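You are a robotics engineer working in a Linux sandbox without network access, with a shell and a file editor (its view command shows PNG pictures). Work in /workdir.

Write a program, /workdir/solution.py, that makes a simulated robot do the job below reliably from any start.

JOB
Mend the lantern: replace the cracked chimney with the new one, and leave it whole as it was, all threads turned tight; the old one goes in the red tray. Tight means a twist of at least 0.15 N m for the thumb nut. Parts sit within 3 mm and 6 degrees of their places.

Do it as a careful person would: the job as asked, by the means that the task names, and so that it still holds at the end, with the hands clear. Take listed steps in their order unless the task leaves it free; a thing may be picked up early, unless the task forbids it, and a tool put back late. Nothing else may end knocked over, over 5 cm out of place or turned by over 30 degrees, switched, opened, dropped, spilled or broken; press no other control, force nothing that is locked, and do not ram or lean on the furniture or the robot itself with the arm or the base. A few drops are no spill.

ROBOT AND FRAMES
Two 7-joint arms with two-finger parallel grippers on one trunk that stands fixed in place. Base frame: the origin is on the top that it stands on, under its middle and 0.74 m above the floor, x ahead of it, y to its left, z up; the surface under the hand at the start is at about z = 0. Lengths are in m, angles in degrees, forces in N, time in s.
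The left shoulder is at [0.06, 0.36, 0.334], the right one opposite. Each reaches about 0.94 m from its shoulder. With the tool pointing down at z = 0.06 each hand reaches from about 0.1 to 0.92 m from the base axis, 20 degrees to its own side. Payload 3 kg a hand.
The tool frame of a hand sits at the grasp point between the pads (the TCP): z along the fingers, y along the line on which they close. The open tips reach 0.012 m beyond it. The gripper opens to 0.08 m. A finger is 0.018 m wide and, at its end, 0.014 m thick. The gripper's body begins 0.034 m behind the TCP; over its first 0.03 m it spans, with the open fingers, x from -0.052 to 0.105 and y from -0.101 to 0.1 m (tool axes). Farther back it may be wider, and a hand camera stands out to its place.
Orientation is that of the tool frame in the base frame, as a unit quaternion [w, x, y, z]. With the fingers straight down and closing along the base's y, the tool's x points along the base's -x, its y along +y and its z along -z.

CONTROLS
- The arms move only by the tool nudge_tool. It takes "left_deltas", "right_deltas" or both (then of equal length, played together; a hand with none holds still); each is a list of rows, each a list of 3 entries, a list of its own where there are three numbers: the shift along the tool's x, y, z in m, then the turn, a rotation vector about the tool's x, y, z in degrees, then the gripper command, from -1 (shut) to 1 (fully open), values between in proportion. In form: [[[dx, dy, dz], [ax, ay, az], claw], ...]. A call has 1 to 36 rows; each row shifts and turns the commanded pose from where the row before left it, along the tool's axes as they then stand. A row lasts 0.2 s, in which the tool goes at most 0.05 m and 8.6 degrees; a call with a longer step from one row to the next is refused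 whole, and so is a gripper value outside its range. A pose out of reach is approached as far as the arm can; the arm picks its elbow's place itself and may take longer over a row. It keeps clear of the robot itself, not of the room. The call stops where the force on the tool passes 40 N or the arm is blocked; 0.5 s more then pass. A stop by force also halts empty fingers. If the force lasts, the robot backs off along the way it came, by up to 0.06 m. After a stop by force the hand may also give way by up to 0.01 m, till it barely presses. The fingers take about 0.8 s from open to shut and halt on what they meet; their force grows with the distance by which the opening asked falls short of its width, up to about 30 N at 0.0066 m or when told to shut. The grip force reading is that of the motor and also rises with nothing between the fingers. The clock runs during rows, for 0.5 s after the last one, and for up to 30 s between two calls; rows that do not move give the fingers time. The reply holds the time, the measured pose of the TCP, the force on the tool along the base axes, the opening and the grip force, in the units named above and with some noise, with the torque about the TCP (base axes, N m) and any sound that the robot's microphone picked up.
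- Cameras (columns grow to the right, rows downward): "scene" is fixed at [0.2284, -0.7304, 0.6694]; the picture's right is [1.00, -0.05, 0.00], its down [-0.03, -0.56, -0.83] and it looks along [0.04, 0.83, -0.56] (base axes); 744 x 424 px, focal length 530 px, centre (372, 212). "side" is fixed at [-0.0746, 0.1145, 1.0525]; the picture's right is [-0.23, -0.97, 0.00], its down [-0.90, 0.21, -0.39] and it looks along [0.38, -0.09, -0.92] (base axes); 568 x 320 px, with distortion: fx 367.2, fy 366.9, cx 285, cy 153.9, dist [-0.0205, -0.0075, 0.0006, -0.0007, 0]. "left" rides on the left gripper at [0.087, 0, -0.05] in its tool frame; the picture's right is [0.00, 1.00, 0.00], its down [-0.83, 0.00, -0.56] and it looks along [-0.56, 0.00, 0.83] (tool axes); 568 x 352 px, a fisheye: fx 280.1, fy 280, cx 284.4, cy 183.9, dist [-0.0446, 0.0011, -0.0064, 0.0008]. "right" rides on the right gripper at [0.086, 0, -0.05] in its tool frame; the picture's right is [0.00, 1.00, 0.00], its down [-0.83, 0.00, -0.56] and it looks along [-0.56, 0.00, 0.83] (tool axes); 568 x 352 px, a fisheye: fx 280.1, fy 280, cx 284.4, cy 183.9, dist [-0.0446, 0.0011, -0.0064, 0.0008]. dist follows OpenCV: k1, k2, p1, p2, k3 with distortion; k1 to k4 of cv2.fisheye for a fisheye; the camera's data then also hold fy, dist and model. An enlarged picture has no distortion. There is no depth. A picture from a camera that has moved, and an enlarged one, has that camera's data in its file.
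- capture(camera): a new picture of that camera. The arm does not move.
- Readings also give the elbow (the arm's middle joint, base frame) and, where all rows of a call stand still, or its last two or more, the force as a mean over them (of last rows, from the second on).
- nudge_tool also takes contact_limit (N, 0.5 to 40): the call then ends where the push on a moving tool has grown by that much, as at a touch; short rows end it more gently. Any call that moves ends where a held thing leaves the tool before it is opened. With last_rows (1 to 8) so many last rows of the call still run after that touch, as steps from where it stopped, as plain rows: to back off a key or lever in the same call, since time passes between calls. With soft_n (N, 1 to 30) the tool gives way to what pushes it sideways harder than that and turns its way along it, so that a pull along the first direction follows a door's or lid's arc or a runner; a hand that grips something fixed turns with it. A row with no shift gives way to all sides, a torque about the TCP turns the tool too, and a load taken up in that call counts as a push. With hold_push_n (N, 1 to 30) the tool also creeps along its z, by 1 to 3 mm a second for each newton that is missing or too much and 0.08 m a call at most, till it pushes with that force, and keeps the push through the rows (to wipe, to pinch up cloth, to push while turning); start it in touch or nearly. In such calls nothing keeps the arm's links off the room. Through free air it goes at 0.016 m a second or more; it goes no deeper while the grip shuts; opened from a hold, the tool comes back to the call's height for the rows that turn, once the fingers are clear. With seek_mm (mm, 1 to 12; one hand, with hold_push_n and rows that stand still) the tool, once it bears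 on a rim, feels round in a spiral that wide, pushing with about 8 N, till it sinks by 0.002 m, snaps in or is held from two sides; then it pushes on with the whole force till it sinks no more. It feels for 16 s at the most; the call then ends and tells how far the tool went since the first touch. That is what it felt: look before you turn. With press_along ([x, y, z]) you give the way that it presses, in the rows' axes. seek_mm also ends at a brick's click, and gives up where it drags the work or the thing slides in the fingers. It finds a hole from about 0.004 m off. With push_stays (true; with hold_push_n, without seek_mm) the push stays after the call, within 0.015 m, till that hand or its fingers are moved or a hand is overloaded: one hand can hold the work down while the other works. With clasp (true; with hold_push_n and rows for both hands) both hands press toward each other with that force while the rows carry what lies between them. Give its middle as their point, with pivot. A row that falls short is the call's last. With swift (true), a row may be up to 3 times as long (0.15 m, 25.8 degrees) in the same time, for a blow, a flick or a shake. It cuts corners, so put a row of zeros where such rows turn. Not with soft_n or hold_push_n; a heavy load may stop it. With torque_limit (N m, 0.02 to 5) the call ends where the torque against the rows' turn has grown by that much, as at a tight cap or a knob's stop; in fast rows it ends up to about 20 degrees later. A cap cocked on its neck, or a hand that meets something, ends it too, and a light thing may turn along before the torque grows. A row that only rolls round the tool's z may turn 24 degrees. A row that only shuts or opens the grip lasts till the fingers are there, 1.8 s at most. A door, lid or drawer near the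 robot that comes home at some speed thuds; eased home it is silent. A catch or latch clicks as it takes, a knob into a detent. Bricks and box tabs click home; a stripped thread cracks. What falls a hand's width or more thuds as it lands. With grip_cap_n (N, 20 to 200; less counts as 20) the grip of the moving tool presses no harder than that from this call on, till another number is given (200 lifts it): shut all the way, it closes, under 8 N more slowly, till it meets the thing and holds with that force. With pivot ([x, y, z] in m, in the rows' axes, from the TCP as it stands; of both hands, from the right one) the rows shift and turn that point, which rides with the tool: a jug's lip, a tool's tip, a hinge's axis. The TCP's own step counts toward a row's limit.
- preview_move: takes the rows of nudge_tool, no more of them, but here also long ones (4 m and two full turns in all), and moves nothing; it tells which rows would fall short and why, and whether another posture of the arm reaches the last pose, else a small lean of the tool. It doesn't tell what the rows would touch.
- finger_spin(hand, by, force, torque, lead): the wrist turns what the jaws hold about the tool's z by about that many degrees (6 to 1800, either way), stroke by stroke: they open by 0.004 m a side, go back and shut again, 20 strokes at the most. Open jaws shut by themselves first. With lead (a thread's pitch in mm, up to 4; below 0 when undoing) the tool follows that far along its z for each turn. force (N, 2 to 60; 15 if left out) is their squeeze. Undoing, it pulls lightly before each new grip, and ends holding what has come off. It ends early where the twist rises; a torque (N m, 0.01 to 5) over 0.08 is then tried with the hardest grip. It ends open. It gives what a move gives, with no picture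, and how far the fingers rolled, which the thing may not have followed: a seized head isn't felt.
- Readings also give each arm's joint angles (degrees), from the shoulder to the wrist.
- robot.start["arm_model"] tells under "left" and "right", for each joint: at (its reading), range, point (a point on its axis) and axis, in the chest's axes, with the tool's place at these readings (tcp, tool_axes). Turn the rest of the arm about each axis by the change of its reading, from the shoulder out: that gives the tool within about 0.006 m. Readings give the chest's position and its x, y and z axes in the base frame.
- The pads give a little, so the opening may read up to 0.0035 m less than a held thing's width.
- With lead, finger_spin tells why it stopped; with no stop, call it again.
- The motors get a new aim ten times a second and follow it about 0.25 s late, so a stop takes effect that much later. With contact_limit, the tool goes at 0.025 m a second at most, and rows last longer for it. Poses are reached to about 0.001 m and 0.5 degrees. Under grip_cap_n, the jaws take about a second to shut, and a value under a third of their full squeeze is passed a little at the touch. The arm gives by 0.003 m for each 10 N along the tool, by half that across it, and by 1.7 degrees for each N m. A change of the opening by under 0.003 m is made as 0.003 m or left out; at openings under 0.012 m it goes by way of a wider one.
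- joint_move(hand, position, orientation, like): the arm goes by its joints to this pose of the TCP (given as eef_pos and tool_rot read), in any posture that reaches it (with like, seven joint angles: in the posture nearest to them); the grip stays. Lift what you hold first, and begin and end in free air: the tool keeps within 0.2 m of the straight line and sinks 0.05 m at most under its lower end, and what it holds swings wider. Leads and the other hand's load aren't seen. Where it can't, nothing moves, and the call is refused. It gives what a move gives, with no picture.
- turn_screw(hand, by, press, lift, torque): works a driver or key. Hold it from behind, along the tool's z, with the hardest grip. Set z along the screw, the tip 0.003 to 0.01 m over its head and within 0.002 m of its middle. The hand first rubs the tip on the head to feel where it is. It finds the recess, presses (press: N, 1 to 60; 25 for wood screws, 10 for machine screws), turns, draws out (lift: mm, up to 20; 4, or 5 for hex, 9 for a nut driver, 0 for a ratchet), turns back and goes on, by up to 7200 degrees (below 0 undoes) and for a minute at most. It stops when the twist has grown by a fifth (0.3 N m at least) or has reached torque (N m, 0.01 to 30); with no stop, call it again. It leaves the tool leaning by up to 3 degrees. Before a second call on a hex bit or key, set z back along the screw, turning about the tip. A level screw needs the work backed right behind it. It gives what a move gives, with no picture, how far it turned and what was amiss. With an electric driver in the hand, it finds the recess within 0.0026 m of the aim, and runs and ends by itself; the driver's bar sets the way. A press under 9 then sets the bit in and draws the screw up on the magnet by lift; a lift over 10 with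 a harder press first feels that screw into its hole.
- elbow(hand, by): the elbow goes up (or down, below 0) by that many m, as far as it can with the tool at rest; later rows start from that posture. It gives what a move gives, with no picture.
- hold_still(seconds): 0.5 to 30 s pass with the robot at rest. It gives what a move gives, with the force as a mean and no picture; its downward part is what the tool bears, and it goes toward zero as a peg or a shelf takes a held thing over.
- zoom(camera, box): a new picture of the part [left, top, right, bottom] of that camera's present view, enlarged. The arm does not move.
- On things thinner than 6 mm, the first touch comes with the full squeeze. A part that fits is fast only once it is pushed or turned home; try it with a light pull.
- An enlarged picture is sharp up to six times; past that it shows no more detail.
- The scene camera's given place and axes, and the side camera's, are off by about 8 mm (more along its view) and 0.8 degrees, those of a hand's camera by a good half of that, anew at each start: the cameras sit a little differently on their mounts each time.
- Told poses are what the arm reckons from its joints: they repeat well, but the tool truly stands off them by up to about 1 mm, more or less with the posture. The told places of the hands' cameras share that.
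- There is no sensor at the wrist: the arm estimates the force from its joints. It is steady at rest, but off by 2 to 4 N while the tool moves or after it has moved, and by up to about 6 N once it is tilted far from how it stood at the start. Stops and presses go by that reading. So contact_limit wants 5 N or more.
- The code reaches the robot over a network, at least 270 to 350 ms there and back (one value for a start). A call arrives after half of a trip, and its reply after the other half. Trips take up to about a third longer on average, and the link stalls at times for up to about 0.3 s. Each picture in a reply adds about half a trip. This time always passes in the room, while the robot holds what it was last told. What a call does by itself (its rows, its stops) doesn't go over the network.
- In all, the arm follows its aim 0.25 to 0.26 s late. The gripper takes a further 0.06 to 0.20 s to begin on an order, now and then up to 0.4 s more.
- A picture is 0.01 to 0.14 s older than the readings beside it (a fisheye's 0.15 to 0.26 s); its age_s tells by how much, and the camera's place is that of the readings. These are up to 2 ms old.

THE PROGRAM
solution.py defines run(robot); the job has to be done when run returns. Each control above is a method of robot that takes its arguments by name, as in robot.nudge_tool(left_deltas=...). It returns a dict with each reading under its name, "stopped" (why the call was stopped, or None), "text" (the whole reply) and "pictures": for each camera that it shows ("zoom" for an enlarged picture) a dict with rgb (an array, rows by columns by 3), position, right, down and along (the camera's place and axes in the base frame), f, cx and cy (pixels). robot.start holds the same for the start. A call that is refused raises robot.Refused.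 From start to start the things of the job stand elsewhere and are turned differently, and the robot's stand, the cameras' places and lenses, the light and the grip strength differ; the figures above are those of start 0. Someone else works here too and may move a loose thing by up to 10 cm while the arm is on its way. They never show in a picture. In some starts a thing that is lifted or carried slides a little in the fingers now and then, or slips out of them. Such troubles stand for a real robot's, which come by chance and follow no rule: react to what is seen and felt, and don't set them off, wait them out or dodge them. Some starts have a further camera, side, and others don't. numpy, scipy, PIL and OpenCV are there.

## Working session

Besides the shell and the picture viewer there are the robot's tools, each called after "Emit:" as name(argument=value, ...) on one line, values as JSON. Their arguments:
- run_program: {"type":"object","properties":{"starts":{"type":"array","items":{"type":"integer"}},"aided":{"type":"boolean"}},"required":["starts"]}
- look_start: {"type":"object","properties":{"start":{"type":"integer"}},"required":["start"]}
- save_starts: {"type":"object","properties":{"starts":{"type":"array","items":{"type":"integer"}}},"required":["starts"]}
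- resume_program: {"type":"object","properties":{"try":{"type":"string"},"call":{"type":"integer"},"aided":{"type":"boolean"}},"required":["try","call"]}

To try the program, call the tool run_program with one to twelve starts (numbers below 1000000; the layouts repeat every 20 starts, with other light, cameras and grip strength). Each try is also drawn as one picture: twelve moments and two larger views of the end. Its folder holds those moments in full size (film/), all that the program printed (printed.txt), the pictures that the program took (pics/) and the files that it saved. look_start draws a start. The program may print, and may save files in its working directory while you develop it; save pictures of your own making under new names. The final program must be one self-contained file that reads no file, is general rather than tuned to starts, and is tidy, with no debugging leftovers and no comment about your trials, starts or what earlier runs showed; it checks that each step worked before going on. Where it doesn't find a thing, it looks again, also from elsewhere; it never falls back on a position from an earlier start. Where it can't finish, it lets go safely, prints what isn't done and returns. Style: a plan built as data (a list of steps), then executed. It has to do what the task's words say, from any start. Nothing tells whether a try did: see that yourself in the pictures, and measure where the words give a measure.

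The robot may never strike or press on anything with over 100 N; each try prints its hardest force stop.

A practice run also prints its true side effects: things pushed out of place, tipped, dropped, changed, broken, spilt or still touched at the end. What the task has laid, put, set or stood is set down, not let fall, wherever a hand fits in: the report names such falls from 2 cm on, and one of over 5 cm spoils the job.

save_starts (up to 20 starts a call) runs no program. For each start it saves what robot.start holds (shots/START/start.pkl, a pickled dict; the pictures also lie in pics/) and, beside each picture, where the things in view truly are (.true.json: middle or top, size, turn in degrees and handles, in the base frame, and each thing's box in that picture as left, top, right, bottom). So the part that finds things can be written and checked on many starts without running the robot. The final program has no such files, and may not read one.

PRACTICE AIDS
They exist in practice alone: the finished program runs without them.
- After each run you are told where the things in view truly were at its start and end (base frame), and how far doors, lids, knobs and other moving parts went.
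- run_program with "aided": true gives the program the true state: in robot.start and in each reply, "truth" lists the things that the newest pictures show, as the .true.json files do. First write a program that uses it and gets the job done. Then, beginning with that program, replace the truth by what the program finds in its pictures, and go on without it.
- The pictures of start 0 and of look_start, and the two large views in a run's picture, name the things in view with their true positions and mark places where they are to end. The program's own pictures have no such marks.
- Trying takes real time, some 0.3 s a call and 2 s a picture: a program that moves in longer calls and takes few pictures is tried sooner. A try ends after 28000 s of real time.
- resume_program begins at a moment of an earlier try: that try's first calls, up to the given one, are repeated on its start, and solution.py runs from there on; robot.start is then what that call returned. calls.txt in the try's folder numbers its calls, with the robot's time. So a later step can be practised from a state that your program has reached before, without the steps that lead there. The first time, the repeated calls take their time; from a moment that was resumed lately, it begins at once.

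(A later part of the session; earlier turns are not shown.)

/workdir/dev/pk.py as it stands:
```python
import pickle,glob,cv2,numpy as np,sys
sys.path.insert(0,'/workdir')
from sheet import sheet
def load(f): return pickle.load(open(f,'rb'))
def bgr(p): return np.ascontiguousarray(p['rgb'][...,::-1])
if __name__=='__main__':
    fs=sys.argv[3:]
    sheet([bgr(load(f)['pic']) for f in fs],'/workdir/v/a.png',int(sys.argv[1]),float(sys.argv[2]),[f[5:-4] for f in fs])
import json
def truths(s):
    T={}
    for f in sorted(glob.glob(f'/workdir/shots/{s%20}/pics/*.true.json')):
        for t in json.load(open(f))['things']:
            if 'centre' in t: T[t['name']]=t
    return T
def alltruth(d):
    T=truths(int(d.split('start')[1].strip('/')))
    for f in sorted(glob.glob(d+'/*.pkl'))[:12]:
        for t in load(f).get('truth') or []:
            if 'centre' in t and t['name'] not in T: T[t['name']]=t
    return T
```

```bash
cd /workdir && cat src/f_arm.py src/g_bench.py
```

```text
# ---------------------------------------------------------------- the arms
# A hand's yaw is the way that its camera faces, counted on without wrapping. Its tilt, about the line on which
# the fingers close, is 0 when they point straight down and grows as they swing toward the camera's side.

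SIDES = {"left": 1, "right": -1}
CLEAR_Z = 0.29   # above everything on the table
TIPS = 0.012     # how far the finger tips reach below the TCP


def hand_axes(yaw, tilt):
    return Rotation.from_euler("ZY", [yaw, 180 + tilt], degrees=True).as_matrix()


def claw_for(opening):
    return round(opening / 0.04 - 1, 3)


def pause(claw, count=1):
    return [[[0, 0, 0], [0, 0, 0], claw]] * count


def roll(by, count, claw, lead=0.0):
    """Rows that roll the tool clockwise, seen from above, and lower it by lead on the way."""
    turn = [0, 0, round(by / count, 1)]
    return [[[0, 0, lead], turn, claw]] + [[[0, 0, 0], turn, claw]] * (count - 1)


def after(position, axes, row):
    return position + axes @ row[0], axes @ Rotation.from_rotvec(row[1], degrees=True).as_matrix()


class Arm:
    def __init__(self, robot, hand):
        self.robot, self.hand, self.side = robot, hand, SIDES[hand]
        self.shoulder = np.array([0.06, 0.36 * self.side, 0.334])
        self.yaw, self.tilt, self.claw = 0.0, 0.0, 1.0
        self.read(robot.start)
        self.aim_where_it_is()
        self.first_picture = robot.start["pictures"][hand], self.tcp, self.axes
        self.mount = np.zeros(6)
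        self.table = None
        self.load = None   # the thing in the fingers
        self.hold = None   # its place and axes in the tool's frame

    def read(self, reply):
        w, x, y, z = reply[self.hand + "_tool_rot"]
        self.tcp, self.axes = np.array(reply[self.hand + "_eef_pos"]), Rotation.from_quat([x, y, z, w]).as_matrix()
        self.opening = reply[self.hand + "_finger_gap"]
        self.force, self.twist = np.array(reply[self.hand + "_ft_force"]), reply[self.hand + "_wrist_torque"][2]

    def yaw_of(self, axes):
        return self.yaw + wrapped(bearing(axes[:, 1]) - 90 - self.yaw)

    def aim_where_it_is(self):
        self.aim, self.aim_axes, self.yaw = self.tcp, self.axes, self.yaw_of(self.axes)

    def easy_yaw(self, place):
        """The yaw at which the wrist is in the middle of its range."""
        return bearing(place[..., :3] - self.shoulder) - 45 * self.side

    def yaw_at(self, place, yaw):
        """The same yaw, within the wrist's range."""
        return self.easy_yaw(place) + wrapped(yaw - self.easy_yaw(place))

    def strain(self, place):
        """From 0 for a place on the table that is easy to get at, to 1 for one that is too near or too far."""
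        reach = apart(place, self.shoulder)
        return ramp(reach, 0.33, 0.27) + ramp(reach, 0.75, 0.85)

    def within_reach(self, place, z):
        """The point over a place at height z, or as high as the arm gets there."""
        out = apart(place, self.shoulder) - 0.088
        return at(place, min(z, self.shoulder[2] - 0.21 + np.sqrt(max(0.705**2 - out**2, 0.03))))

    # Moving

    def play(self, rows, **options):
        """Runs the rows; gives the reason if they were stopped."""
        for first in range(0, len(rows), 36):
            batch = rows[first:first + 36]
            reply = self.robot.nudge_tool(**{self.hand + "_deltas": batch}, **options)
            self.read(reply)
            self.claw = batch[-1][2]
            if reply["stopped"]:
                self.aim_where_it_is()
                return reply["stopped"]
            for row in batch:
                self.aim, self.aim_axes = after(self.aim, self.aim_axes, row)
                self.yaw = self.yaw_of(self.aim_axes)
            if "out of reach" in reply["text"]:
                self.aim_where_it_is()
        return None

    def do(self, rows, **options):
        stop = self.play(rows, **options)
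        require(stop is None, f"the {self.hand} arm was stopped: {stop}")

    def rows_to(self, target, yaw, step):
        lean = Rotation.from_matrix(hand_axes(self.yaw, self.tilt).T @ self.aim_axes).as_rotvec(degrees=True)
        count = int(max(np.linalg.norm(target - self.aim) / step, (abs(yaw - self.yaw) + np.linalg.norm(lean)) / 8)) + 1
        rows, position, axes = [], self.aim, self.aim_axes
        for share in np.arange(1, count + 1) / count:
            wanted = (hand_axes(self.yaw + share * (yaw - self.yaw), self.tilt)
                      @ Rotation.from_rotvec((1 - share) * lean, degrees=True).as_matrix())
            shift = (self.aim + share * (target - self.aim) - position) @ axes
            turn = Rotation.from_matrix(axes.T @ wanted).as_rotvec(degrees=True)
            rows.append([shift.round(4).tolist(), turn.round(1).tolist(), self.claw])
            position, axes = after(position, axes, rows[-1])
        return rows

    def go(self, target, yaw=None, step=None):
        self.do(self.rows_to(target, self.yaw if yaw is None else yaw, step or (0.02 if self.load else 0.04)))
        require(apart(self.tcp, target) < 0.02, f"the {self.hand} arm does not reach that far")

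    def set_tilt(self, tilt):
        self.tilt = tilt
        self.go(self.aim)

    def turn(self, by):
        """Rolls the hand clockwise, seen from above."""
        self.do(roll(by, int(abs(by) / 23) + 1, self.claw))

    def settle(self, target, yaw=None, within=0.6 * MM):
        """Brings the TCP, or the load's underside, to a point close by, against the friction in the joints."""
        yaw, force = self.yaw if yaw is None else yaw, self.force
        for count in range(7):
            miss, twist = target - self.tip(), yaw - self.yaw_of(self.axes)
            if np.linalg.norm(miss * [1, 1, 0.4]) < within * (1 + 0.1 * count) and abs(twist) < 0.7:
                return
            require(np.linalg.norm(self.force - force) < 9, f"something is in the {self.hand} hand's way")
            gain = 1.0 if np.linalg.norm(miss) > 2 * MM else 0.6
            self.go(self.aim + gain * miss, yaw if abs(twist) >= 0.7 else self.yaw, step=0.01)
        require(np.linalg.norm(target - self.tip()) < within + 1.5 * MM, f"the {self.hand} hand does not get to its place")

    def clear_z(self, place):
        """The height at which the hand passes over everything from here to a place, and its load does."""
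        near_tall = self.load and self.table.room_along(self.aim, place) < self.load.kind.radius + 0.04
        return CLEAR_Z + max(self.hang() if near_tall else 0.0, TIPS)

    def rise(self, z=0.0):
        target = self.within_reach(self.aim, max(z, self.clear_z(self.aim)))
        if target[2] > self.aim[2] + MM:
            self.go(target)
        if self.tilt and not self.load:
            self.set_tilt(0.0)

    def travel(self, place, yaw, z=0.0):
        """Rises and crosses to a place."""
        self.rise(self.clear_z(place))
        target, yaw = self.within_reach(place, max(z, self.clear_z(place))), self.yaw_at(place, yaw)
        if np.linalg.norm(target - self.aim) > 3 * MM or abs(yaw - self.yaw) > 1:
            self.go(target, yaw)

    def go_home(self):
        self.travel(np.array([0.4, 0.4 * self.side, 0.0]), -90 * self.side, 0.45)

    def descend(self, z):
        """Goes down to z; it ends softly at anything in the way."""
        target, force = at(self.aim, z), self.force
        stop = self.play(self.rows_to(target, self.yaw, 0.01), contact_limit=9)
        if stop and np.linalg.norm(self.force - force) < 6:
            self.check_load()
            stop = self.play(self.rows_to(target, self.yaw, 0.01), contact_limit=9)
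        require(np.linalg.norm(self.tcp - target) < 5 * MM, f"the {self.hand} hand does not get down: {stop or 'out of reach'}")
        self.check_load()

    def touch_down(self, z):
        """Lowers the load till its underside rests, at z or little deeper; gives the height where it did."""
        target = at(self.aim, z + self.hang() - 5 * MM)
        require(self.play(self.rows_to(target, self.yaw, 2 * MM), contact_limit=5), "nothing bears the load")
        self.check_load()
        return self.tip()[2]

    # Holding

    def open(self, opening):
        self.load = None
        if self.claw != claw_for(opening):
            self.do(pause(claw_for(opening)))

    def shut_on(self, thing):
        self.do(pause(-1), grip_cap_n=thing.kind.grip.squeeze)
        require(self.is_on(thing), f"the fingers did not close on the {thing.name}")
        self.load = thing
        self.note_load(thing.pose[:3], axes_of(thing.pose))

    def is_on(self, thing):
        return abs(self.opening - thing.kind.grip.width) < 1.5 * MM + 0.04 * thing.kind.grip.width

    def check_load(self):
        if self.load:
            require(self.is_on(self.load), f"the {self.load.name} has left the fingers")

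    def spin(self, by, torque):
        """Turns the nut between the fingers on, up to a twist; tells whether the twist got there."""
        reply = self.robot.finger_spin(hand=self.hand, by=by, torque=torque, lead=1)
        self.read(reply)
        self.aim_where_it_is()
        self.claw = claw_for(self.opening)
        return "rose to the torque" in reply["text"]

    def note_load(self, position, axes):
        self.hold = (position - self.tcp) @ self.axes, self.axes.T @ axes

    def tip(self):
        """The middle of the load's underside, or else the TCP."""
        return self.tcp + self.axes @ self.hold[0] if self.load else self.tcp

    def hang(self):
        return self.tcp[2] - self.tip()[2]

    def load_pose(self):
        return np.r_[self.tip(), Rotation.from_matrix(self.axes @ self.hold[1]).as_euler("ZYX", degrees=True)]

    def tcp_for(self, place, yaw):
        """Where the TCP has to be, at this yaw, for the load's underside to be at a place."""
        return place[:3] - hand_axes(yaw, self.tilt) @ self.hold[0]

    # Looking

    def look(self):
        return View(self.robot.capture(camera=self.hand)["pictures"][self.hand], self.mount)

    def camera(self):
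        picture, tcp, axes = self.first_picture
        turn = self.axes @ axes.T
        moved = {key: turn @ picture[key] for key in ("right", "down", "along")}
        return Camera({**picture, **moved, "position": self.tcp + turn @ (picture["position"] - tcp)}, self.mount)

    def zoom(self, shape, pose, margin):
        """An enlarged view of where the shape should be, with a margin (m) around it."""
        camera = self.camera()
        pixels = outline_in(camera, shape, pose)[1]
        half = np.ptp(pixels, axis=0).max() / 2 + margin * camera.scale(pose[:3])
        half = int(np.clip(half, 50, camera.size.min() / 2 - 1))
        x, y = np.clip((pixels.min(0) + pixels.max(0)) / 2, half, camera.size - half).astype(int).tolist()
        reply = self.robot.zoom(camera=self.hand, box=[x - half, y - half, x + half, y + half])
        return View(reply["pictures"]["zoom"], self.mount)


# ---------------------------------------------------------------- finding and handling things

LIKELY = 0.2     # the least colour score worth a closer look
LOOK_Z = 0.37    # the TCP's height for a look around
TRAY_Z = 0.005   # the floor of either tray
RAKE = 35        # the hand's tilt for taking up a chimney that lies
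# Where the left hand looks at the whole table from (x, y, z, yaw); the right one mirrors it.
OUTLOOKS = [(0.4, 0.4, 0.45, -90), (0.28, 0.32, 0.48, -35), (0.55, 0.36, 0.42, -125)]


class Thing:
    """A thing of the job: the kinds that it can look like, and how and where it was last known to be."""

    def __init__(self, name, *kinds):
        self.name, self.kinds = name, kinds
        self.kind, self.pose = kinds[0], None

    def slack(self, reach, rise, turn, lean=0.0):
        return Slack(reach, rise, turn, lean) if self.kind.period else Slack(reach, rise)


class Bench:
    """The two arms and the things between them."""

    def __init__(self, robot):
        self.robot = robot
        self.arms = {hand: Arm(robot, hand) for hand in SIDES}
        self.foot, self.hood, self.tray = Thing("lantern's foot", FOOT), Thing("hood", HOOD), Thing("red tray", TRAY)
        self.old, self.new = (Thing(f"{state} chimney", CHIMNEY, LYING_CHIMNEY) for state in ("cracked", "new"))
        self.nuts = [Thing(f"{which} thumb nut", NUT) for which in ("first", "second")]
        self.things = [self.foot, self.hood, self.tray, self.old, self.new, *self.nuts]
        self.outlooks = itertools.cycle(OUTLOOKS)
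        self.table = None

    def others(self, thing):
        """The things that stand around, apart from this one."""
        return [other for other in self.things if other is not thing and other.pose is not None]

    def on_lantern(self, thing):
        return apart(thing.pose, self.foot.pose) < 0.07 and thing.pose[2] > GLASS_Z - 6 * MM

    # Choosing an arm and a yaw

    def use(self, arm):
        """Gets the other arm out of this one's way."""
        for other in self.arms.values():
            if other is not arm:
                other.go_home()
        return arm

    def arm_for(self, *places, yaw=None):
        """The arm with the easiest and clearest way to all of the places."""
        def effort(arm, place):
            twisted = 0.0 if yaw is None else abs(wrapped(yaw - arm.easy_yaw(place)))
            room = min(self.table.room_along(place, (place[:3] + arm.shoulder) / 2), 0.1)
            return arm.strain(place) + ramp(twisted, 100, 125) + 0.1 * (apart(place, arm.shoulder) - room + twisted / 300)

        return self.use(min(self.arms.values(), key=lambda arm: sum(effort(arm, place) for place in places)))

    def roomy_yaw(self, arm, thing, place, yaws):
        """The first of the yaws that is easy on the wrist and leaves the gripper room at a place."""
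        yaws = arm.yaw_at(place, np.array(yaws, float))
        others = [other for other in self.others(thing) if apart(other.pose, place) > 0.04]
        room = np.minimum(self.table.hand_room(place[:3], yaws, others), 0.04)
        strain = ramp(abs(yaws - arm.easy_yaw(place)), 120, 150)
        return yaws[np.argmax(room - strain - 1e-3 * np.arange(len(yaws)))]

    def working_yaw(self, arm, thing, pose):
        """The hand's yaw for taking a thing from a pose or putting it there."""
        easy = arm.easy_yaw(pose)
        if thing.kind.period:
            yaws = easy + wrapped(pose[3] - easy, 180) + np.array([0, 180])
        elif thing.kind is CHIMNEY and apart(pose, self.foot.pose) < 0.03:
            yaws = sorted(self.foot.pose[3] + np.array([35, -35, 145, -145]), key=lambda yaw: abs(wrapped(yaw - easy)))
        else:
            yaws = easy + np.array([0, 20, -20, 40, -40, 60, -60, 80, -80, 100, -100])
        return self.roomy_yaw(arm, thing, pose, yaws)

    # Finding

    def overview(self):
        """Pictures of the whole table, from both hands and the fixed cameras."""
        x, y, z, yaw = next(self.outlooks)
        for arm in self.arms.values():
            arm.travel(np.array([x, y * arm.side, 0]), yaw * arm.side, z)
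        fixed = [name for name in self.robot.start["pictures"] if name not in SIDES]
        return ([arm.look() for arm in self.arms.values()]
                + [View(self.robot.capture(camera=name)["pictures"][name]) for name in fixed])

    def sightings(self, views, thing, z, middle=(0.48, 0.0), reach=(0.42, 0.58)):
        """The likely kinds and poses of a thing, best first, leaving out where its twin stands."""
        twins = [other for other in self.others(thing) if other.kinds[0] is thing.kinds[0]]
        found = [(score * (1.0 if self.table.room(pose[None, :3])[0] > 0 else 0.5), kind, pose)
                 for kind in thing.kinds for pose, score in scan(views, kind, z, middle, reach)
                 if score > LIKELY and all(apart(pose, twin.pose) > 1.5 * twin.kind.radius for twin in twins)]
        return [(kind, pose) for _, kind, pose in sorted(found, key=lambda entry: -entry[0])]

    def guesses(self, arm, thing):
        """Where a thing may be: where it was, then what shows around there, then all over the table."""
        def around(place, turn):
            arm.travel(place, arm.easy_yaw(place) + turn, LOOK_Z)
            return self.sightings([arm.look()], thing, place[2], place, 0.2)[:2]

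        last = thing.pose
        if thing.kind.shape:
            yield thing.kind, last
        for turn in (0, 90, -90):
            yield from around(last, turn)
        leads = self.sightings(self.overview(), thing, last[2])
        self.use(arm)
        for _, lead in leads[:4]:
            yield from around(lead, 0)

    def find(self, arm, thing):
        """Finds a thing afresh and leaves the hand high above it."""
        last = thing.kind, thing.pose
        for thing.kind, guess in self.guesses(arm, thing):
            try:
                thing.pose = self.look_closely(arm, thing, guess)
                return thing.pose
            except Trouble:
                thing.kind, thing.pose = last
                arm.check_load()
        raise Trouble(f"the {thing.name} is not to be found")

    def look_closely(self, arm, thing, guess):
        if thing.kind.shape is None:
            return guess
        arm.travel(guess, self.working_yaw(arm, thing, guess))
        may_lean = thing.kind.grip and guess[2] < COLLAR_Z
        pose = self.sight(arm, thing.name, thing.kind.shape, guess, thing.slack(0.012, 0.01, 8, 6 if may_lean else 0))
        if tilt_of(pose) < 2.5:
            pose[4:] = 0
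        pose[3] = thing.pose[3] + wrapped(pose[3] - thing.pose[3], 180)
        return pose

    def sight(self, arm, name, shape, guess, slack, move=None):
        """Measures a pose in an enlarged picture; given a move, in one before it and one after it."""
        def glance():
            fit = measure(arm.zoom(shape, guess, slack.reach + 5 * MM), shape, guess, slack)
            require(fit.quality > shape.sure, f"the {name} is not seen where it should be")
            return fit

        fits = [glance()]
        if move:
            move()
            fits.append(glance())
        pose = agreed(fits, slack) if move else fits[0].pose
        pose[2] = max(pose[2], 0.0)
        return pose

    def sight_again(self, arm, thing, move=None, lean=0.0):
        """Measures a thing that should not have moved by much."""
        cell = thing.kind.shape.cell
        thing.pose = self.sight(arm, thing.name, thing.kind.shape, thing.pose, thing.slack(5 * cell, 3 * cell, 3, lean), move)
        return thing.pose

    def sight_load(self, arm):
        """Measures how the load hangs in the fingers."""
        arm.check_load()
        thing, shape = arm.load, arm.load.kind.grip.shape
        pose = self.sight(arm, thing.name, shape, arm.load_pose(), thing.slack(7 * shape.cell, 6 * shape.cell, 3, 4))
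        arm.note_load(pose[:3], axes_of(pose))

    # Handling

    def pick(self, arm, thing):
        """Takes up a thing that has just been found."""
        def grasp_point():
            return placed(thing.pose, thing.kind.grip.z * UP)

        arm.open(thing.kind.grip.opening)
        arm.go(at(grasp_point(), arm.aim[2]), self.working_yaw(arm, thing, thing.pose))
        arm.descend(grasp_point()[2])
        turned = thing.pose[3] - self.sight_again(arm, thing)[3]
        arm.settle(grasp_point(), arm.yaw - turned)
        arm.shut_on(thing)
        arm.go(arm.aim + 0.025 * UP, step=5 * MM)
        arm.check_load()

    def pick_fallen(self, arm, chimney):
        """Takes a lying chimney by one end, with the hand raked, and turns it upright in the air."""
        pose = self.sight_again(arm, chimney, lambda: arm.go(arm.aim + 0.1 * heading(arm.yaw + 90)), lean=4)
        ends = {turn: placed(pose, (GLASS_H / 2 - 0.015) * heading(turn) + (GLASS_R + 4.5 * MM) * UP) for turn in (0, 180)}
        rooms = {turn: min(self.table.hand_room(end + ahead * heading(pose[3] + turn), pose[3] + turn, self.others(chimney))
                           for ahead in np.array([0.0, 0.06, 0.12])[:, None, None])[0] for turn, end in ends.items()}
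        twists = {turn: abs(wrapped(pose[3] + turn - arm.easy_yaw(pose))) for turn in ends}
        turn = max(ends, key=lambda turn: min(rooms[turn], 0.04) - ramp(twists[turn], 120, 150))
        arm.open(chimney.kind.grip.opening)
        arm.travel(ends[turn], pose[3] + turn)
        arm.set_tilt(RAKE)
        arm.descend(ends[turn][2])
        arm.settle(ends[turn], within=1.5 * MM)
        arm.shut_on(chimney)
        upright = axes_of(pose_at(pose, 0, turn)) @ np.array([[0, 0, 1], [0, 1, 0], [-1, 0, 0]])
        arm.note_load(placed(pose, (GLASS_R + RIM_R) * UP - GLASS_H / 2 * heading(turn)), axes_of(pose) @ upright)
        chimney.kind = CHIMNEY
        arm.rise(CLEAR_Z + GLASS_H)
        arm.set_tilt(RAKE - 90)

    def fetch(self, arm, thing):
        """Takes a thing up. One that lies badly, or beyond this arm, is first stood on a better spot."""
        if arm.load is thing:
            return
        pose = self.find(arm, thing)
        if not self.on_lantern(thing) and (thing.kind is LYING_CHIMNEY or tilt_of(pose) or arm.strain(pose) > 0.7):
            helper = self.arm_for(pose)
            self.find(helper, thing)
            (self.pick_fallen if thing.kind is LYING_CHIMNEY else self.pick)(helper, thing)
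            self.park(helper, taker=arm)
            self.find(self.use(arm), thing)
        self.pick(arm, thing)

    def set_down(self, arm, place, yaw, over, within):
        """Lowers the load onto a place below the hand and keeps hold of it; gives how far above it it rests."""
        above, yaw = place[:3] + over * UP, arm.yaw_at(place, yaw)
        arm.go(at(arm.tcp_for(above, yaw), arm.aim[2]), yaw)
        arm.descend(arm.tcp_for(above, yaw)[2])
        arm.settle(above, yaw, within)
        return arm.touch_down(place[2]) - place[2]

    def put(self, arm, place, yaw, within):
        """Sets the load down exactly at a place and lets go."""
        height = self.set_down(arm, place, yaw, 0.016, within)
        require(abs(height) < 3 * MM, f"the {arm.load.name} rests {height / MM:.0f} mm off its height")
        self.release(arm, place[2])

    def release(self, arm, z):
        """Lets go of the load where it rests at height z, and sees that it stays there."""
        thing, pose = arm.load, arm.load_pose()
        thing.pose = pose_at(pose, z, pose[3])
        arm.open(thing.kind.grip.opening)
        arm.go(arm.aim + 0.04 * UP, step=0.01)
        arm.rise()
        self.sight_again(arm, thing)

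    def park(self, arm, taker=None):
        """Sets the load down on a bare spot of the table."""
        thing, leeway = arm.load, 0.02
        _, spot, yaw = self.table.free_spot(arm, thing.kind.radius, self.others(thing), self.foot.pose, taker)
        arm.travel(spot, yaw)
        with suppress(Trouble):
            if not arm.tilt:
                self.sight_load(arm)
                leeway = 3 * MM + thing.kind.radius * np.radians(tilt_of(arm.load_pose()))
        arm.check_load()
        try:
            require(self.set_down(arm, spot, yaw, leeway + 0.008, 2 * MM) < leeway, "the spot is not bare")
        except Trouble:
            self.table.give_up(spot)
            raise
        self.release(arm, 0.0)

    def recover(self):
        """After a step went wrong: brings the hands up into the clear, and empty."""
        for arm in self.arms.values():
            if arm.load and not arm.is_on(arm.load):
                thing, last, arm.load = arm.load, arm.tip(), None
                if apart(last, thing.pose) > 0.02:
                    thing.pose = pose_at(last, 0.0, thing.pose[3])
            if not arm.load and arm.claw == -1:
                arm.open(min(arm.opening + 0.012, 0.08))
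            arm.rise()
        for arm in self.arms.values():
            if arm.load:
                self.park(self.use(arm))
```

```bash
cd /workdir && cat src/h_job.py src/i_plan.py
```

```text
# ---------------------------------------------------------------- the steps of the job

ON, OFF = 1, -1   # the ways to turn a nut
SWING = 90        # a stroke's angle; its middle lies along the lantern's length
LEAD = 0.25 * MM  # how far a nut goes in a stroke
TIGHT = 0.15      # the twist (N m) that a nut has to bear


def stroke(way):
    """Rows that take hold of a nut, turn it and let go."""
    return pause(-1) + roll(way * SWING, 5, -1, way * 0.2 * MM) + pause(-1, 2) + pause(claw_for(NUT.grip.opening))


def stroke_back(way):
    claw = claw_for(NUT.grip.opening)
    return roll(-way * SWING, 4, claw) + pause(claw, 2)


class Job(Bench):
    """Each step can be tried again with empty hands, from what is then seen."""

    def outward(self, end):
        """The bearing from the lantern's middle to the stud at its end 0 or 1."""
        return self.foot.pose[3] + 180 * end

    def seat(self, end):
        return pose_at(self.foot.pose[:3] + STUD_X * heading(self.outward(end)), NUT_Z)

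    def find_lantern(self, arm):
        """Finds the lantern by its hood or its foot, and takes what is on it to have moved along."""
        parts = [thing for thing in self.others(self.foot) if self.on_lantern(thing) and thing is not arm.load]
        before, guide = self.foot.pose, self.hood if self.hood in parts else self.foot
        pose = self.find(arm, guide)
        self.foot.pose = pose_at(pose, 0.0, before[3] + wrapped(pose[3] - before[3], 180))
        for part in parts:
            if part is not guide:
                part.pose = np.r_[placed(self.foot.pose, (part.pose[:3] - before[:3]) @ axes_of(before)), part.pose[3:]]
        return self.foot.pose

    def survey(self):
        views = self.overview()
        self.table = Table(views + [View(picture) for picture in self.robot.start["pictures"].values()])
        for arm in self.arms.values():
            arm.table = self.table
        found = []
        for thing, kind, z in ((self.hood, LANTERN, HOOD_Z), (self.tray, TRAY, 0.0), (self.new, CHIMNEY, TRAY_Z)):
            poses = [pose for pose, score in scan(views, kind, z, (0.48, 0.0), (0.42, 0.58))
                     if score > LIKELY and all(apart(pose, other) > 0.1 for other in found)]
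            require(poses, f"the {thing.name} is not in sight")
            thing.pose = poses[0]
            found.append(thing.pose)
        self.foot.pose, self.old.pose = (pose_at(self.hood.pose, z, self.hood.pose[3]) for z in (0.0, GLASS_Z))
        for end, nut in enumerate(self.nuts):
            nut.pose = self.seat(end)

    def calibrate(self, hand):
        """Finds how the hand's camera sits, by looking at the lantern's hood from all round."""
        arm = self.use(self.arms[hand])
        arm.open(NUT.grip.opening)
        arm.mount = np.zeros(6)
        self.find_lantern(arm)
        pose, matches = self.hood.pose, []
        for turn, z, aside in ((0, 0.29, 0), (90, 0.29, 0), (45, 0.36, 0.05), (-90, 0.29, 0), (-45, 0.27, 0)):
            yaw = arm.easy_yaw(pose) + turn
            arm.go(at(pose[:3] + aside * heading(yaw + 90), z), yaw)
            matches.append(measure(arm.zoom(HOOD_SHAPE, pose, 0.02), HOOD_SHAPE, pose, Slack(0.018, 0.01, 3, 1)).match)
            pose, arm.mount = fit_mount(matches, pose_at(pose, HOOD_Z, pose[3]), arm.mount)
        require(min(quality_of(match, pose) for match in matches) > 0.2, "the views of the lantern do not agree")
        self.hood.pose = pose_at(pose, HOOD_Z, pose[3])

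    def lay_aside(self, name):
        """Puts a part of the lantern on the table, with the arm that holds it or else has the most room for it."""
        def ease(arm):
            room = self.table.free_spot(arm, thing.kind.radius, self.others(thing), self.foot.pose)[0]
            return 9 * (arm.load is thing) + min(room, 0.05) - arm.strain(thing.pose)

        thing = next(thing for thing in self.things if thing.name == name)
        arm = self.use(max(self.arms.values(), key=ease))
        if not arm.load and self.on_lantern(thing):
            self.find_lantern(arm)
        self.fetch(arm, thing)
        self.park(arm)

    # The nuts

    def arm_at(self, end):
        holding = [arm for arm in self.arms.values() if np.linalg.norm(arm.tcp - self.seat(end)[:3]) < 0.04]
        return holding[0] if holding else self.arm_for(self.seat(end), yaw=self.outward(end))

    def centre_on(self, arm, nut, way):
        """From the end of a stroke: sees the nut from two sides and puts the fingers around it for the next one."""
        pose = self.sight_again(arm, nut, lambda: arm.turn(-way * SWING))
        target = at(pose, pose[2] + NUT.grip.z)
        if arm.aim[2] > target[2] + 5 * MM:
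            arm.go(at(target, arm.aim[2]))
            arm.descend(target[2])
        arm.settle(target)
        return pose[2]

    def meet_nut(self, arm, end, way):
        """Has the open fingers around a nut on its stud; gives the nut's height."""
        nut = self.nuts[end]
        if arm.tcp[2] < STUD_Z + 0.02:
            return nut.pose[2]
        arm.open(NUT.grip.opening)
        self.find_lantern(arm)
        seat = self.seat(end)
        arm.go(at(seat, arm.aim[2]), arm.yaw_at(seat, self.outward(end)) - way * SWING / 2)
        arm.descend(NUT_Z + 0.042)
        nut.pose = self.sight(arm, nut.name, NUT_SHAPE, seat + [0, 0, 3 * MM, 0, 0, 0], Slack(5 * MM, 4 * MM))
        return self.centre_on(arm, nut, way)

    def turn_nut(self, arm, nut, way):
        """Two strokes; gives the nut's height after them."""
        arm.do(stroke(way) + stroke_back(way) + stroke(way), grip_cap_n=NUT.grip.squeeze)
        nut.pose[2] -= 2 * way * LEAD
        return self.centre_on(arm, nut, way)

    def unscrew(self, end):
        arm, nut = self.arm_at(end), self.nuts[end]
        if not self.on_lantern(nut):
            return
        heights = [self.meet_nut(arm, end, OFF)]
        while len(heights) < 3 or heights[-1] < NUT_Z + 5.5 * MM or heights[-1] - heights[-3] > 2 * LEAD:
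            require(len(heights) < 22, f"the {nut.name} does not come up")
            heights.append(self.turn_nut(arm, nut, OFF))
        grasp = arm.aim
        arm.shut_on(nut)
        arm.go(grasp + 0.025 * UP, step=3 * MM)
        try:
            self.sight(arm, "bare stud", STUD_SHAPE, pose_at(nut.pose, NUT_Z), Slack(3 * MM, 1.5 * MM))
        except Trouble:
            arm.check_load()
            arm.descend(grasp[2])
            arm.open(NUT.grip.opening)
            raise

    def start_nut(self, end):
        arm, nut = self.arm_at(end), self.nuts[end]
        if self.on_lantern(nut):
            self.meet_nut(arm, end, ON)
            return
        self.fetch(arm, nut)
        self.find_lantern(arm)
        self.sight_load(arm)
        seat = self.seat(end)
        arm.go(at(seat, arm.aim[2]), arm.yaw_at(seat, self.outward(end)) - SWING / 2)
        arm.descend(STUD_Z + 0.022 + arm.hang())
        seat = self.sight(arm, "stud", STUD_SHAPE, seat, Slack(4 * MM, 1.5 * MM), lambda: arm.turn(-SWING))
        for _ in range(4):
            self.sight_load(arm)
            height = self.set_down(arm, at(seat, STUD_Z - 0.5 * MM), arm.yaw, 2.5 * MM, 0.45 * MM)
            self.sight_load(arm)
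            if abs(height) < 2.5 * MM and apart(arm.tip(), seat) < MM:
                break
            arm.go(arm.aim + 5 * MM * UP)
        else:
            raise Trouble(f"the {nut.name} does not meet its stud")
        nut.pose, arm.load = pose_at(seat, STUD_Z - MM), None
        arm.do(stroke(ON))
        self.centre_on(arm, nut, ON)

    def screw_down(self, end):
        arm, nut = self.arm_at(end), self.nuts[end]
        height = self.meet_nut(arm, end, ON)
        for _ in range(20):
            if height < NUT_Z + 5 * LEAD:
                return
            height = self.turn_nut(arm, nut, ON)
        raise Trouble(f"the {nut.name} does not go down")

    def twist_borne(self, arm):
        """Turns the nut on a little with the hardest grip; gives the twist that goes as the fingers let go."""
        arm.do(pause(-1) + roll(15, 5, -1) + pause(-1, 3), grip_cap_n=NUT.grip.squeeze)
        held = arm.twist
        arm.do(pause(claw_for(NUT.grip.opening), 4))
        return held - arm.twist

    def tighten(self, end):
        arm, nut = self.arm_at(end), self.nuts[end]
        self.meet_nut(arm, end, ON)
        for _ in range(14):
            start = arm.yaw
            tight = arm.spin(70, 1.3 * TIGHT) and self.twist_borne(arm) > 1.2 * TIGHT
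            arm.open(NUT.grip.opening)
            arm.go(arm.aim, start - SWING)
            height = self.centre_on(arm, nut, ON)
            if tight:
                require(height < NUT_Z + MM, f"the {nut.name} binds above its seat")
                return
        raise Trouble(f"the {nut.name} does not get tight")

    # The chimneys and the hood

    def discard_chimney(self):
        old = self.old
        arm = self.arm_for(self.foot.pose, self.tray.pose)
        self.find(arm, self.tray)
        if self.on_lantern(old):
            self.find_lantern(arm)
        self.fetch(arm, old)
        tray = self.tray.pose
        arm.travel(tray, self.working_yaw(arm, old, tray))
        self.sight_load(arm)
        arm.descend(0.06 + arm.hang())
        seen = self.sightings([arm.look()], self.tray, 0.0, tray, 0.03)
        require(seen and apart(seen[0][1], tray) < 0.02, "the red tray has moved")
        self.put(arm, at(tray, TRAY_Z), arm.yaw, 2 * MM)

    def fit_chimney(self):
        new = self.new
        arm = self.arm_for(new.pose, self.foot.pose, self.foot.pose)
        self.find_lantern(arm)
        self.fetch(arm, new)
        arm.travel(self.foot.pose, self.working_yaw(arm, new, self.foot.pose))
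        foot = self.sight_again(arm, self.foot)
        self.sight_load(arm)
        self.put(arm, at(foot, GLASS_Z), arm.yaw, 0.6 * MM)
        foot = self.sight_again(arm, self.foot)
        require(apart(new.pose, foot) < 3 * MM and abs(new.pose[2] - GLASS_Z) < 3 * MM, "the new chimney is not seated")

    def put_on_hood(self):
        hood = self.hood
        arm = self.arm_for(hood.pose, self.foot.pose, self.foot.pose)
        foot = self.find_lantern(arm)
        self.fetch(arm, hood)
        yaw = self.working_yaw(arm, hood, foot)
        aside = 0.075 * heading(yaw + 90)
        arm.travel(foot[:3] + aside, yaw)
        studs = self.sight(arm, "pair of studs", STUDS_SHAPE, pose_at(foot, NUT_Z, foot[3]), Slack(5 * MM, 2 * MM, 2),
                           lambda: arm.travel(foot[:3] - aside, yaw))
        self.sight_load(arm)
        require(tilt_of(arm.load_pose()) < 3, "the hood hangs askew")
        self.put(arm, at(studs, HOOD_Z), arm.yaw + wrapped(studs[3] - arm.load_pose()[3], 180), 0.5 * MM)
        pose = self.sight_again(arm, hood, lambda: arm.turn(np.copysign(90, arm.yaw - arm.easy_yaw(foot))), lean=2)
        hood.pose = pose_at(pose, HOOD_Z, pose[3])
        require(abs(pose[2] - HOOD_Z) < 2 * MM and tilt_of(pose) < 1.5, "the hood does not lie flat")

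    # The end

    def check_tray(self):
        """Sees that the cracked chimney still stands in the red tray, and puts it back if it does not."""
        arm = self.arm_for(self.tray.pose)
        if apart(self.find(arm, self.old), self.find(arm, self.tray)) > 0.045:
            self.discard_chimney()

    def clear_away(self):
        for arm in self.arms.values():
            arm.go_home()

    def let_go(self):
        """Sets down whatever is held and draws the hands back."""
        for _ in range(3):
            with suppress(Trouble, self.robot.Refused):
                self.recover()
                self.clear_away()
                return


# ---------------------------------------------------------------- the plan

Step = namedtuple("Step", "words action arguments", defaults=[()])
ATTEMPTS = 5

PLAN = [
    Step("find the lantern, the new chimney and the red tray", Job.survey),
    Step("calibrate the left hand's camera", Job.calibrate, ["left"]),
    Step("calibrate the right hand's camera", Job.calibrate, ["right"]),
    Step("unscrew the first thumb nut", Job.unscrew, [0]),
    Step("lay the first thumb nut aside", Job.lay_aside, ["first thumb nut"]),
    Step("unscrew the second thumb nut", Job.unscrew, [1]),
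    Step("lay the second thumb nut aside", Job.lay_aside, ["second thumb nut"]),
    Step("take off the hood and lay it aside", Job.lay_aside, ["hood"]),
    Step("stand the cracked chimney in the red tray", Job.discard_chimney),
    Step("seat the new chimney in the lantern", Job.fit_chimney),
    Step("put the hood back on", Job.put_on_hood),
    Step("start the first thumb nut on its stud", Job.start_nut, [0]),
    Step("screw the first thumb nut down", Job.screw_down, [0]),
    Step("start the second thumb nut on its stud", Job.start_nut, [1]),
    Step("screw the second thumb nut down", Job.screw_down, [1]),
    Step("turn the second thumb nut tight", Job.tighten, [1]),
    Step("turn the first thumb nut tight", Job.tighten, [0]),
    Step("see that the cracked chimney is in the red tray", Job.check_tray),
    Step("take the hands clear", Job.clear_away),
]


def attempt(job, step):
    """Does a step, trying again from the clear where it goes wrong; tells whether it worked."""
    for count in range(ATTEMPTS):
        try:
            if count:
                job.recover()
            step.action(job, *step.arguments)
            return True
        except (Trouble, job.robot.Refused) as trouble:
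            print(f"{step.words}: {trouble}")
    return False


def run(robot):
    job = Job(robot)
    for index, step in enumerate(PLAN):
        if not attempt(job, step):
            job.let_go()
            print("Not done: " + "; ".join(rest.words for rest in PLAN[index:]) + ".")
            return
    print("The lantern is mended.")
```

```bash
cd /workdir && for f in dev/harness.py dev/lib.py dev/show.py dev/qs.py lg.sh; do echo "=== $f"; cat $f; done
```

```text
=== dev/harness.py


# ================================================================ dev harness (not in the final file)
import pickle as _pk, time as _time, traceback as _tb, sys as _sys
np.set_printoptions(precision=2, suppress=True, linewidth=220)
_S = dict(t=0.0, call=0, pic=0, truth={}, fits=[], job=None, step='', events=[], seen={})
_LOG = []
def _mm(p): return np.r_[np.array(p[:3]) * 1000, p[3:]].round(1).tolist()
def _log(*a):
    with open('log.txt', 'a') as f: f.write(f"{_S['call']:4d} {_S['t']:6.1f} " + ' '.join(str(x) for x in a) + '\n')
class _Robot:
    def __init__(s, r): s._r = r; s.start = r.start; s.Refused = r.Refused
    def __getattr__(s, name):
        fn = getattr(s._r, name)
        def call(**k):
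            r = fn(**k); _S['call'] += 1; _S['t'] = r.get('t', _S['t'])
            for p in (r.get('pictures') or {}).values(): _S['pic'] += 1; p['idx'] = _S['pic']; p['call'] = _S['call']
            if 'truth' in r: _S['truth'] = r.pop('truth') or []
            h = k.get('hand') or ('left' if 'left_deltas' in k else 'right' if 'right_deltas' in k else None)
            if h:
                a = _S['job'].arms[h]; w, x, y, z = r[h + '_tool_rot']; R = Rotation.from_quat([x, y, z, w]).as_matrix()
                extra = {q: v for q, v in r.items() if not q.startswith(('left_', 'right_', 'chest', 'pict', 'text', 'stopped', 'arm_m')) and q != 't'}
                _log(name[:5], h[0], len(k.get(h + '_deltas', [])), ('d' + str(_mm(a.aim_axes @ k[h + '_deltas'][0][0]))) if len(k.get(h + '_deltas', [])) == 1 else '', {q: v for q, v in k.items() if 'deltas' not in q and q != 'hand'} or '', _mm(r[h + '_eef_pos']), f"y{bearing(-R[:, 0]):.1f} j7={r[h + '_joint angles'][6]}",
                     'F', r[h + '_ft_force'], 'Tz', r[h + '_wrist_torque'][2], 'gap', r[h + '_finger_gap'], r[h + '_finger_force'], r['stopped'] or '', extra or '', r['text'][:260].replace('\n', ' ') if name != 'nudge_tool' else '')
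            return r
        return call
def _true_near(pose, shape):
    names = {'nut_shape': ['thumb nut'], 'hood_shape': ['lantern hood'], 'foot_shape': ['lantern foot'], 'foot_end_shape': ['lantern foot'], 'stud_shape': ['lantern foot']}.get(shape, ['new chimney', 'cracked chimney'])
    c = []
    for t in _S['truth']:
        if t['name'] in names and 'centre' in t:
            p = np.r_[t['centre'][:2], t['foot_top_z'][0], t['yaw'], t['tilt'], 0]
            c += [np.r_[p[:2] + s * STUD_X * heading(p[3])[:2], NUT_Z, p[3:]] for s in (1, -1)] if shape == 'stud_shape' else [p]
    return min(c, key=lambda p: np.linalg.norm(p[:3] - pose[:3])) if c else None
_measure = measure
def measure(views, shape, guess, *a):
    f = _measure(views, shape, guess, *a); t = _true_near(f.pose, shape.__name__)
    mounts = [_S['job'].arms[h].mount.copy() for h in SIDES]
    hand = min(SIDES, key=lambda h: np.linalg.norm(_S['job'].arms[h].tcp - views[-1].eye))
    _S['fits'].append(dict(calls=[v.picture['call'] for v in views], pics=[v.picture['idx'] for v in views], shape=shape.__name__, guess=guess.copy(), args=a, pose=f.pose.copy(), q=f.quality, truth=t, step=_S['step'], mount=_S['job'].arms[hand].mount.copy(), hand=hand, by=_sys._getframe(2).f_code.co_name))
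    _log('   FIT', shape.__name__[:-6], 'pics', [v.picture['idx'] for v in views], f'q={f.quality:.2f}', _mm(f.pose), 'moved', _mm(f.pose - guess)[:4], '' if t is None else f"err {_mm(f.pose - t)[:3]} {wrapped(f.pose[3] - t[3], 180):.0f} tilt {t[4]}")
    return f
_scan = scan
def scan(views, kind, z, middle, reach):
    out = _scan(views, kind, z, middle, reach); name = [n for n in ('LANTERN', 'FOOT', 'HOOD', 'CHIMNEY', 'NUT', 'TRAY') if globals()[n] is kind][0]
    _S['fits'].append(dict(pics=[v.picture.get('idx') for v in views], shape='scan ' + name, out=[(p.copy(), s) for p, s in out], z=z, middle=np.array(middle), step=_S['step']))
    _log('   SCAN', name, [v.picture.get('idx') for v in views], ' '.join(f'{_mm(p[:4])}:{s:.2f}' for p, s in out)); return out
_init = Trouble.__init__
def _trouble(s, *a): _init(s, *a); _log('TROUBLE', *a)
Trouble.__init__ = _trouble
_Job = Job
def Job(robot):
    _S['job'] = _Job(robot); return _S['job']
_attempt = attempt
def attempt(job, step):
    _S['step'] = step.words; _log('=====', step.words)
    robot, job.robot = job.robot, None
    for a in job.arms.values(): a.robot = None
    try: _pk.dump(dict(arms={h: {k: v for k, v in vars(a).items() if k not in ('load',)} for h, a in job.arms.items()}), open('arms.pkl', 'wb'))
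    finally:
        job.robot = robot
        for a in job.arms.values(): a.robot = robot
    ok = _attempt(job, step)
    _pk.dump(_S['fits'], open('fits.pkl', 'wb'))
    return ok
_run = run
def run(robot):
    try: _run(_Robot(robot))
    except Exception: _log(_tb.format_exc()); print(_tb.format_exc()[-700:])
    _pk.dump(_S['fits'], open('fits.pkl', 'wb'))
=== dev/lib.py
import sys; sys.path.insert(0,'/workdir/dev')
from pk import *
import os,time
for _f in sorted(glob.glob('/workdir/src/[a-e]_*.py')): exec(open(_f).read())
np.set_printoptions(precision=3,suppress=True,linewidth=200)
def draw(view,shape=None,pose=None,matches=(),up=1):
    im=cv2.resize(bgr(view.picture),None,fx=up,fy=up,interpolation=cv2.INTER_CUBIC)
    q=lambda u:tuple(int(v) for v in np.round(((np.clip(u,-5000,5000)+0.5)*up-0.5)*16))
    if shape:
        for u in outline_in(view,shape,pose)[1]: cv2.circle(im,q(u),12,(255,0,255),-1,cv2.LINE_AA,4)
    for m in matches:
        if m.view is view:
            for u,w in zip(m.pixels,m.weights):
                if w>0.2: cv2.circle(im,q(u),8,(255,255,0),-1,cv2.LINE_AA,4)
    return im
def mm(p): return np.r_[np.array(p[:3])*1000,p[3:]].round(2)
from scipy.optimize import least_squares as _ls
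def fit_dims(groups,make,dims,spread,reaches,rounds=3):
    """groups: (views,pose); make(dims)->shape. Poses are held to their priors by spread."""
    dims=np.array(dims,float); spread=np.array(spread,float); free=np.flatnonzero(spread); poses=[g[1].copy() for g in groups]
    for _ in range(rounds):
        fits=[fit(g[0],make(dims),p,spread,reaches,g[1]) for g,p in zip(groups,poses)]; poses=[f.pose for f in fits]
        H=np.zeros((len(dims),)*2); b=np.zeros(len(dims))
        for f,g in zip(fits,groups):
            def res(dm,p):
                out=[]
                for m in f.matches:
                    pts=make(dm)((m.view.eye-f.pose[:3])@axes_of(f.pose))[0]
                    if len(pts)!=len(m.points): pts=m.points
                    else:
                        base=make(dims)((m.view.eye-f.pose[:3])@axes_of(f.pose))[0]; pts=m.points+(pts-base) if len(base)==len(pts) else m.points
                    out.append(m._replace(points=pts))
                return misfits(out,p)
            r=res(dims,f.pose); w=np.concatenate([m.weights for m in f.matches])/(1+(r/(0.5*reaches[-1]))**2)**2/(0.4e-3)**2
            A=np.column_stack([(res(dims+1e-6*np.eye(len(dims))[i],f.pose)-r)/1e-6 for i in range(len(dims))])
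            B=np.column_stack([(res(dims,f.pose+1e-3*spread*np.eye(6)[i])-r)/1e-3 for i in free])
            BB=B.T@(B*w[:,None])+np.eye(len(free)); AB=A.T@(B*w[:,None]); gb=B.T@(w*r)+(f.pose-g[1])[free]/spread[free]
            H+=A.T@(A*w[:,None])-AB@np.linalg.solve(BB,AB.T); b+=A.T@(w*r)-AB@np.linalg.solve(BB,gb)
        dims-=np.linalg.solve(H+np.eye(len(dims))/0.002**2,b); print('dims',(dims*1000).round(2),'q',np.mean([f.quality for f in fits]).round(2),'dz',np.mean([f.pose[2]-g[1][2] for f,g in zip(fits,groups)])*1000)
    return dims,fits
def picture(run,idx):
    fs=[f for f in sorted(glob.glob(f'/workdir/runs/{run}/pics/*.png'),key=lambda f:int(os.path.basename(f).split('_')[0])) if '/000_' not in f]
    f=fs[idx-1]; j=json.load(open(f[:-4]+'.json'))
    p={k:(np.array(v) if isinstance(v,list) else v) for k,v in j.items()}; p['rgb']=cv2.imread(f)[...,::-1].copy(); return p
def fits_of(run): return load(f'/workdir/runs/{run}/fits.pkl')
def views_of(run,f): return [View(picture(run,i),f['mount']) for i in f['pics']]
=== dev/show.py
# show.py cols scale run idx... [run idx...]   (idx 'e' = last film frame, 'r' suffix = raw)
from lib import *
if os.path.exists('/workdir/v/a.png'): os.remove('/workdir/v/a.png')
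ims=[];labs=[]
for a in sys.argv[3:]:
    if 'start' in a: run=a; F=fits_of(run); continue
    if a[0]=='f': ims.append(cv2.resize(cv2.imread(sorted(glob.glob(f'/workdir/runs/{run}/film/*'))[int(a[1:])]),(568,324))); labs.append(a); continue
    i=int(a.rstrip('r')); f=[f for f in F if i in f['pics'] and 'pose' in f]
    if f and a[-1]!='r':
        f=f[-1]; ims.append(draw(View(picture(run,i),f['mount']),globals()[f['shape']],f['pose'])); labs.append(f"{run[9:]} {i} {f['shape']} {f['q']:.2f}")
    else: ims.append(bgr(picture(run,i))); labs.append(f'{run[9:]} {i}')
sheet(ims,'/workdir/v/a.png',int(sys.argv[1]),float(sys.argv[2]),labs)
=== dev/qs.py
from lib import *
from collections import defaultdict
G=defaultdict(list)
for d in sorted(glob.glob('/workdir/runs/'+sys.argv[1]+'*')):
    for f in fits_of(os.path.basename(d)):
        if 'pose' in f: G[f['shape'][:-6],f['by'],len(f['pics'])].append(np.r_[f['q'],(f['pose'][:3]-f['truth'][:3])*1000 if f['truth'] is not None else [np.nan]*3])
for k,v in sorted(G.items()):
    v=np.array(v); e=np.hypot(v[:,1],v[:,2]); ok=~np.isnan(e)
    print(f'{str(k):42s} n={len(v):3d} q',np.percentile(v[:,0],[0,5,50]).round(2),*(('exy',np.percentile(e[ok],[50,95,100]).round(1),'ez',np.percentile(v[ok,3],[0,5,50,95,100]).round(1)) if ok.any() else ()))
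=== lg.sh
#!/bin/bash
# lg.sh run from to  (call numbers)
awk -v a=$2 -v b=$3 '$1>=a && $1<=b' runs/$1/log.txt | sed -E 's/\{"(left|right) joints allow[^}]*\}//; s/; the commanded pose is now the measured one//; s/stopped in row/STOP/; s/the force on the tool changed by as much as was asked/touch/; s/\{.contact_limit.: ([0-9]+)\}/cl\1/; s/\{.grip_cap_n.: ([0-9]+)\}/cap\1/; s/, /,/g; s/ +/ /g; s/,0\.0,0\.0\]/]/g; s/nudge //' | cut -c1-${4:-170}
```

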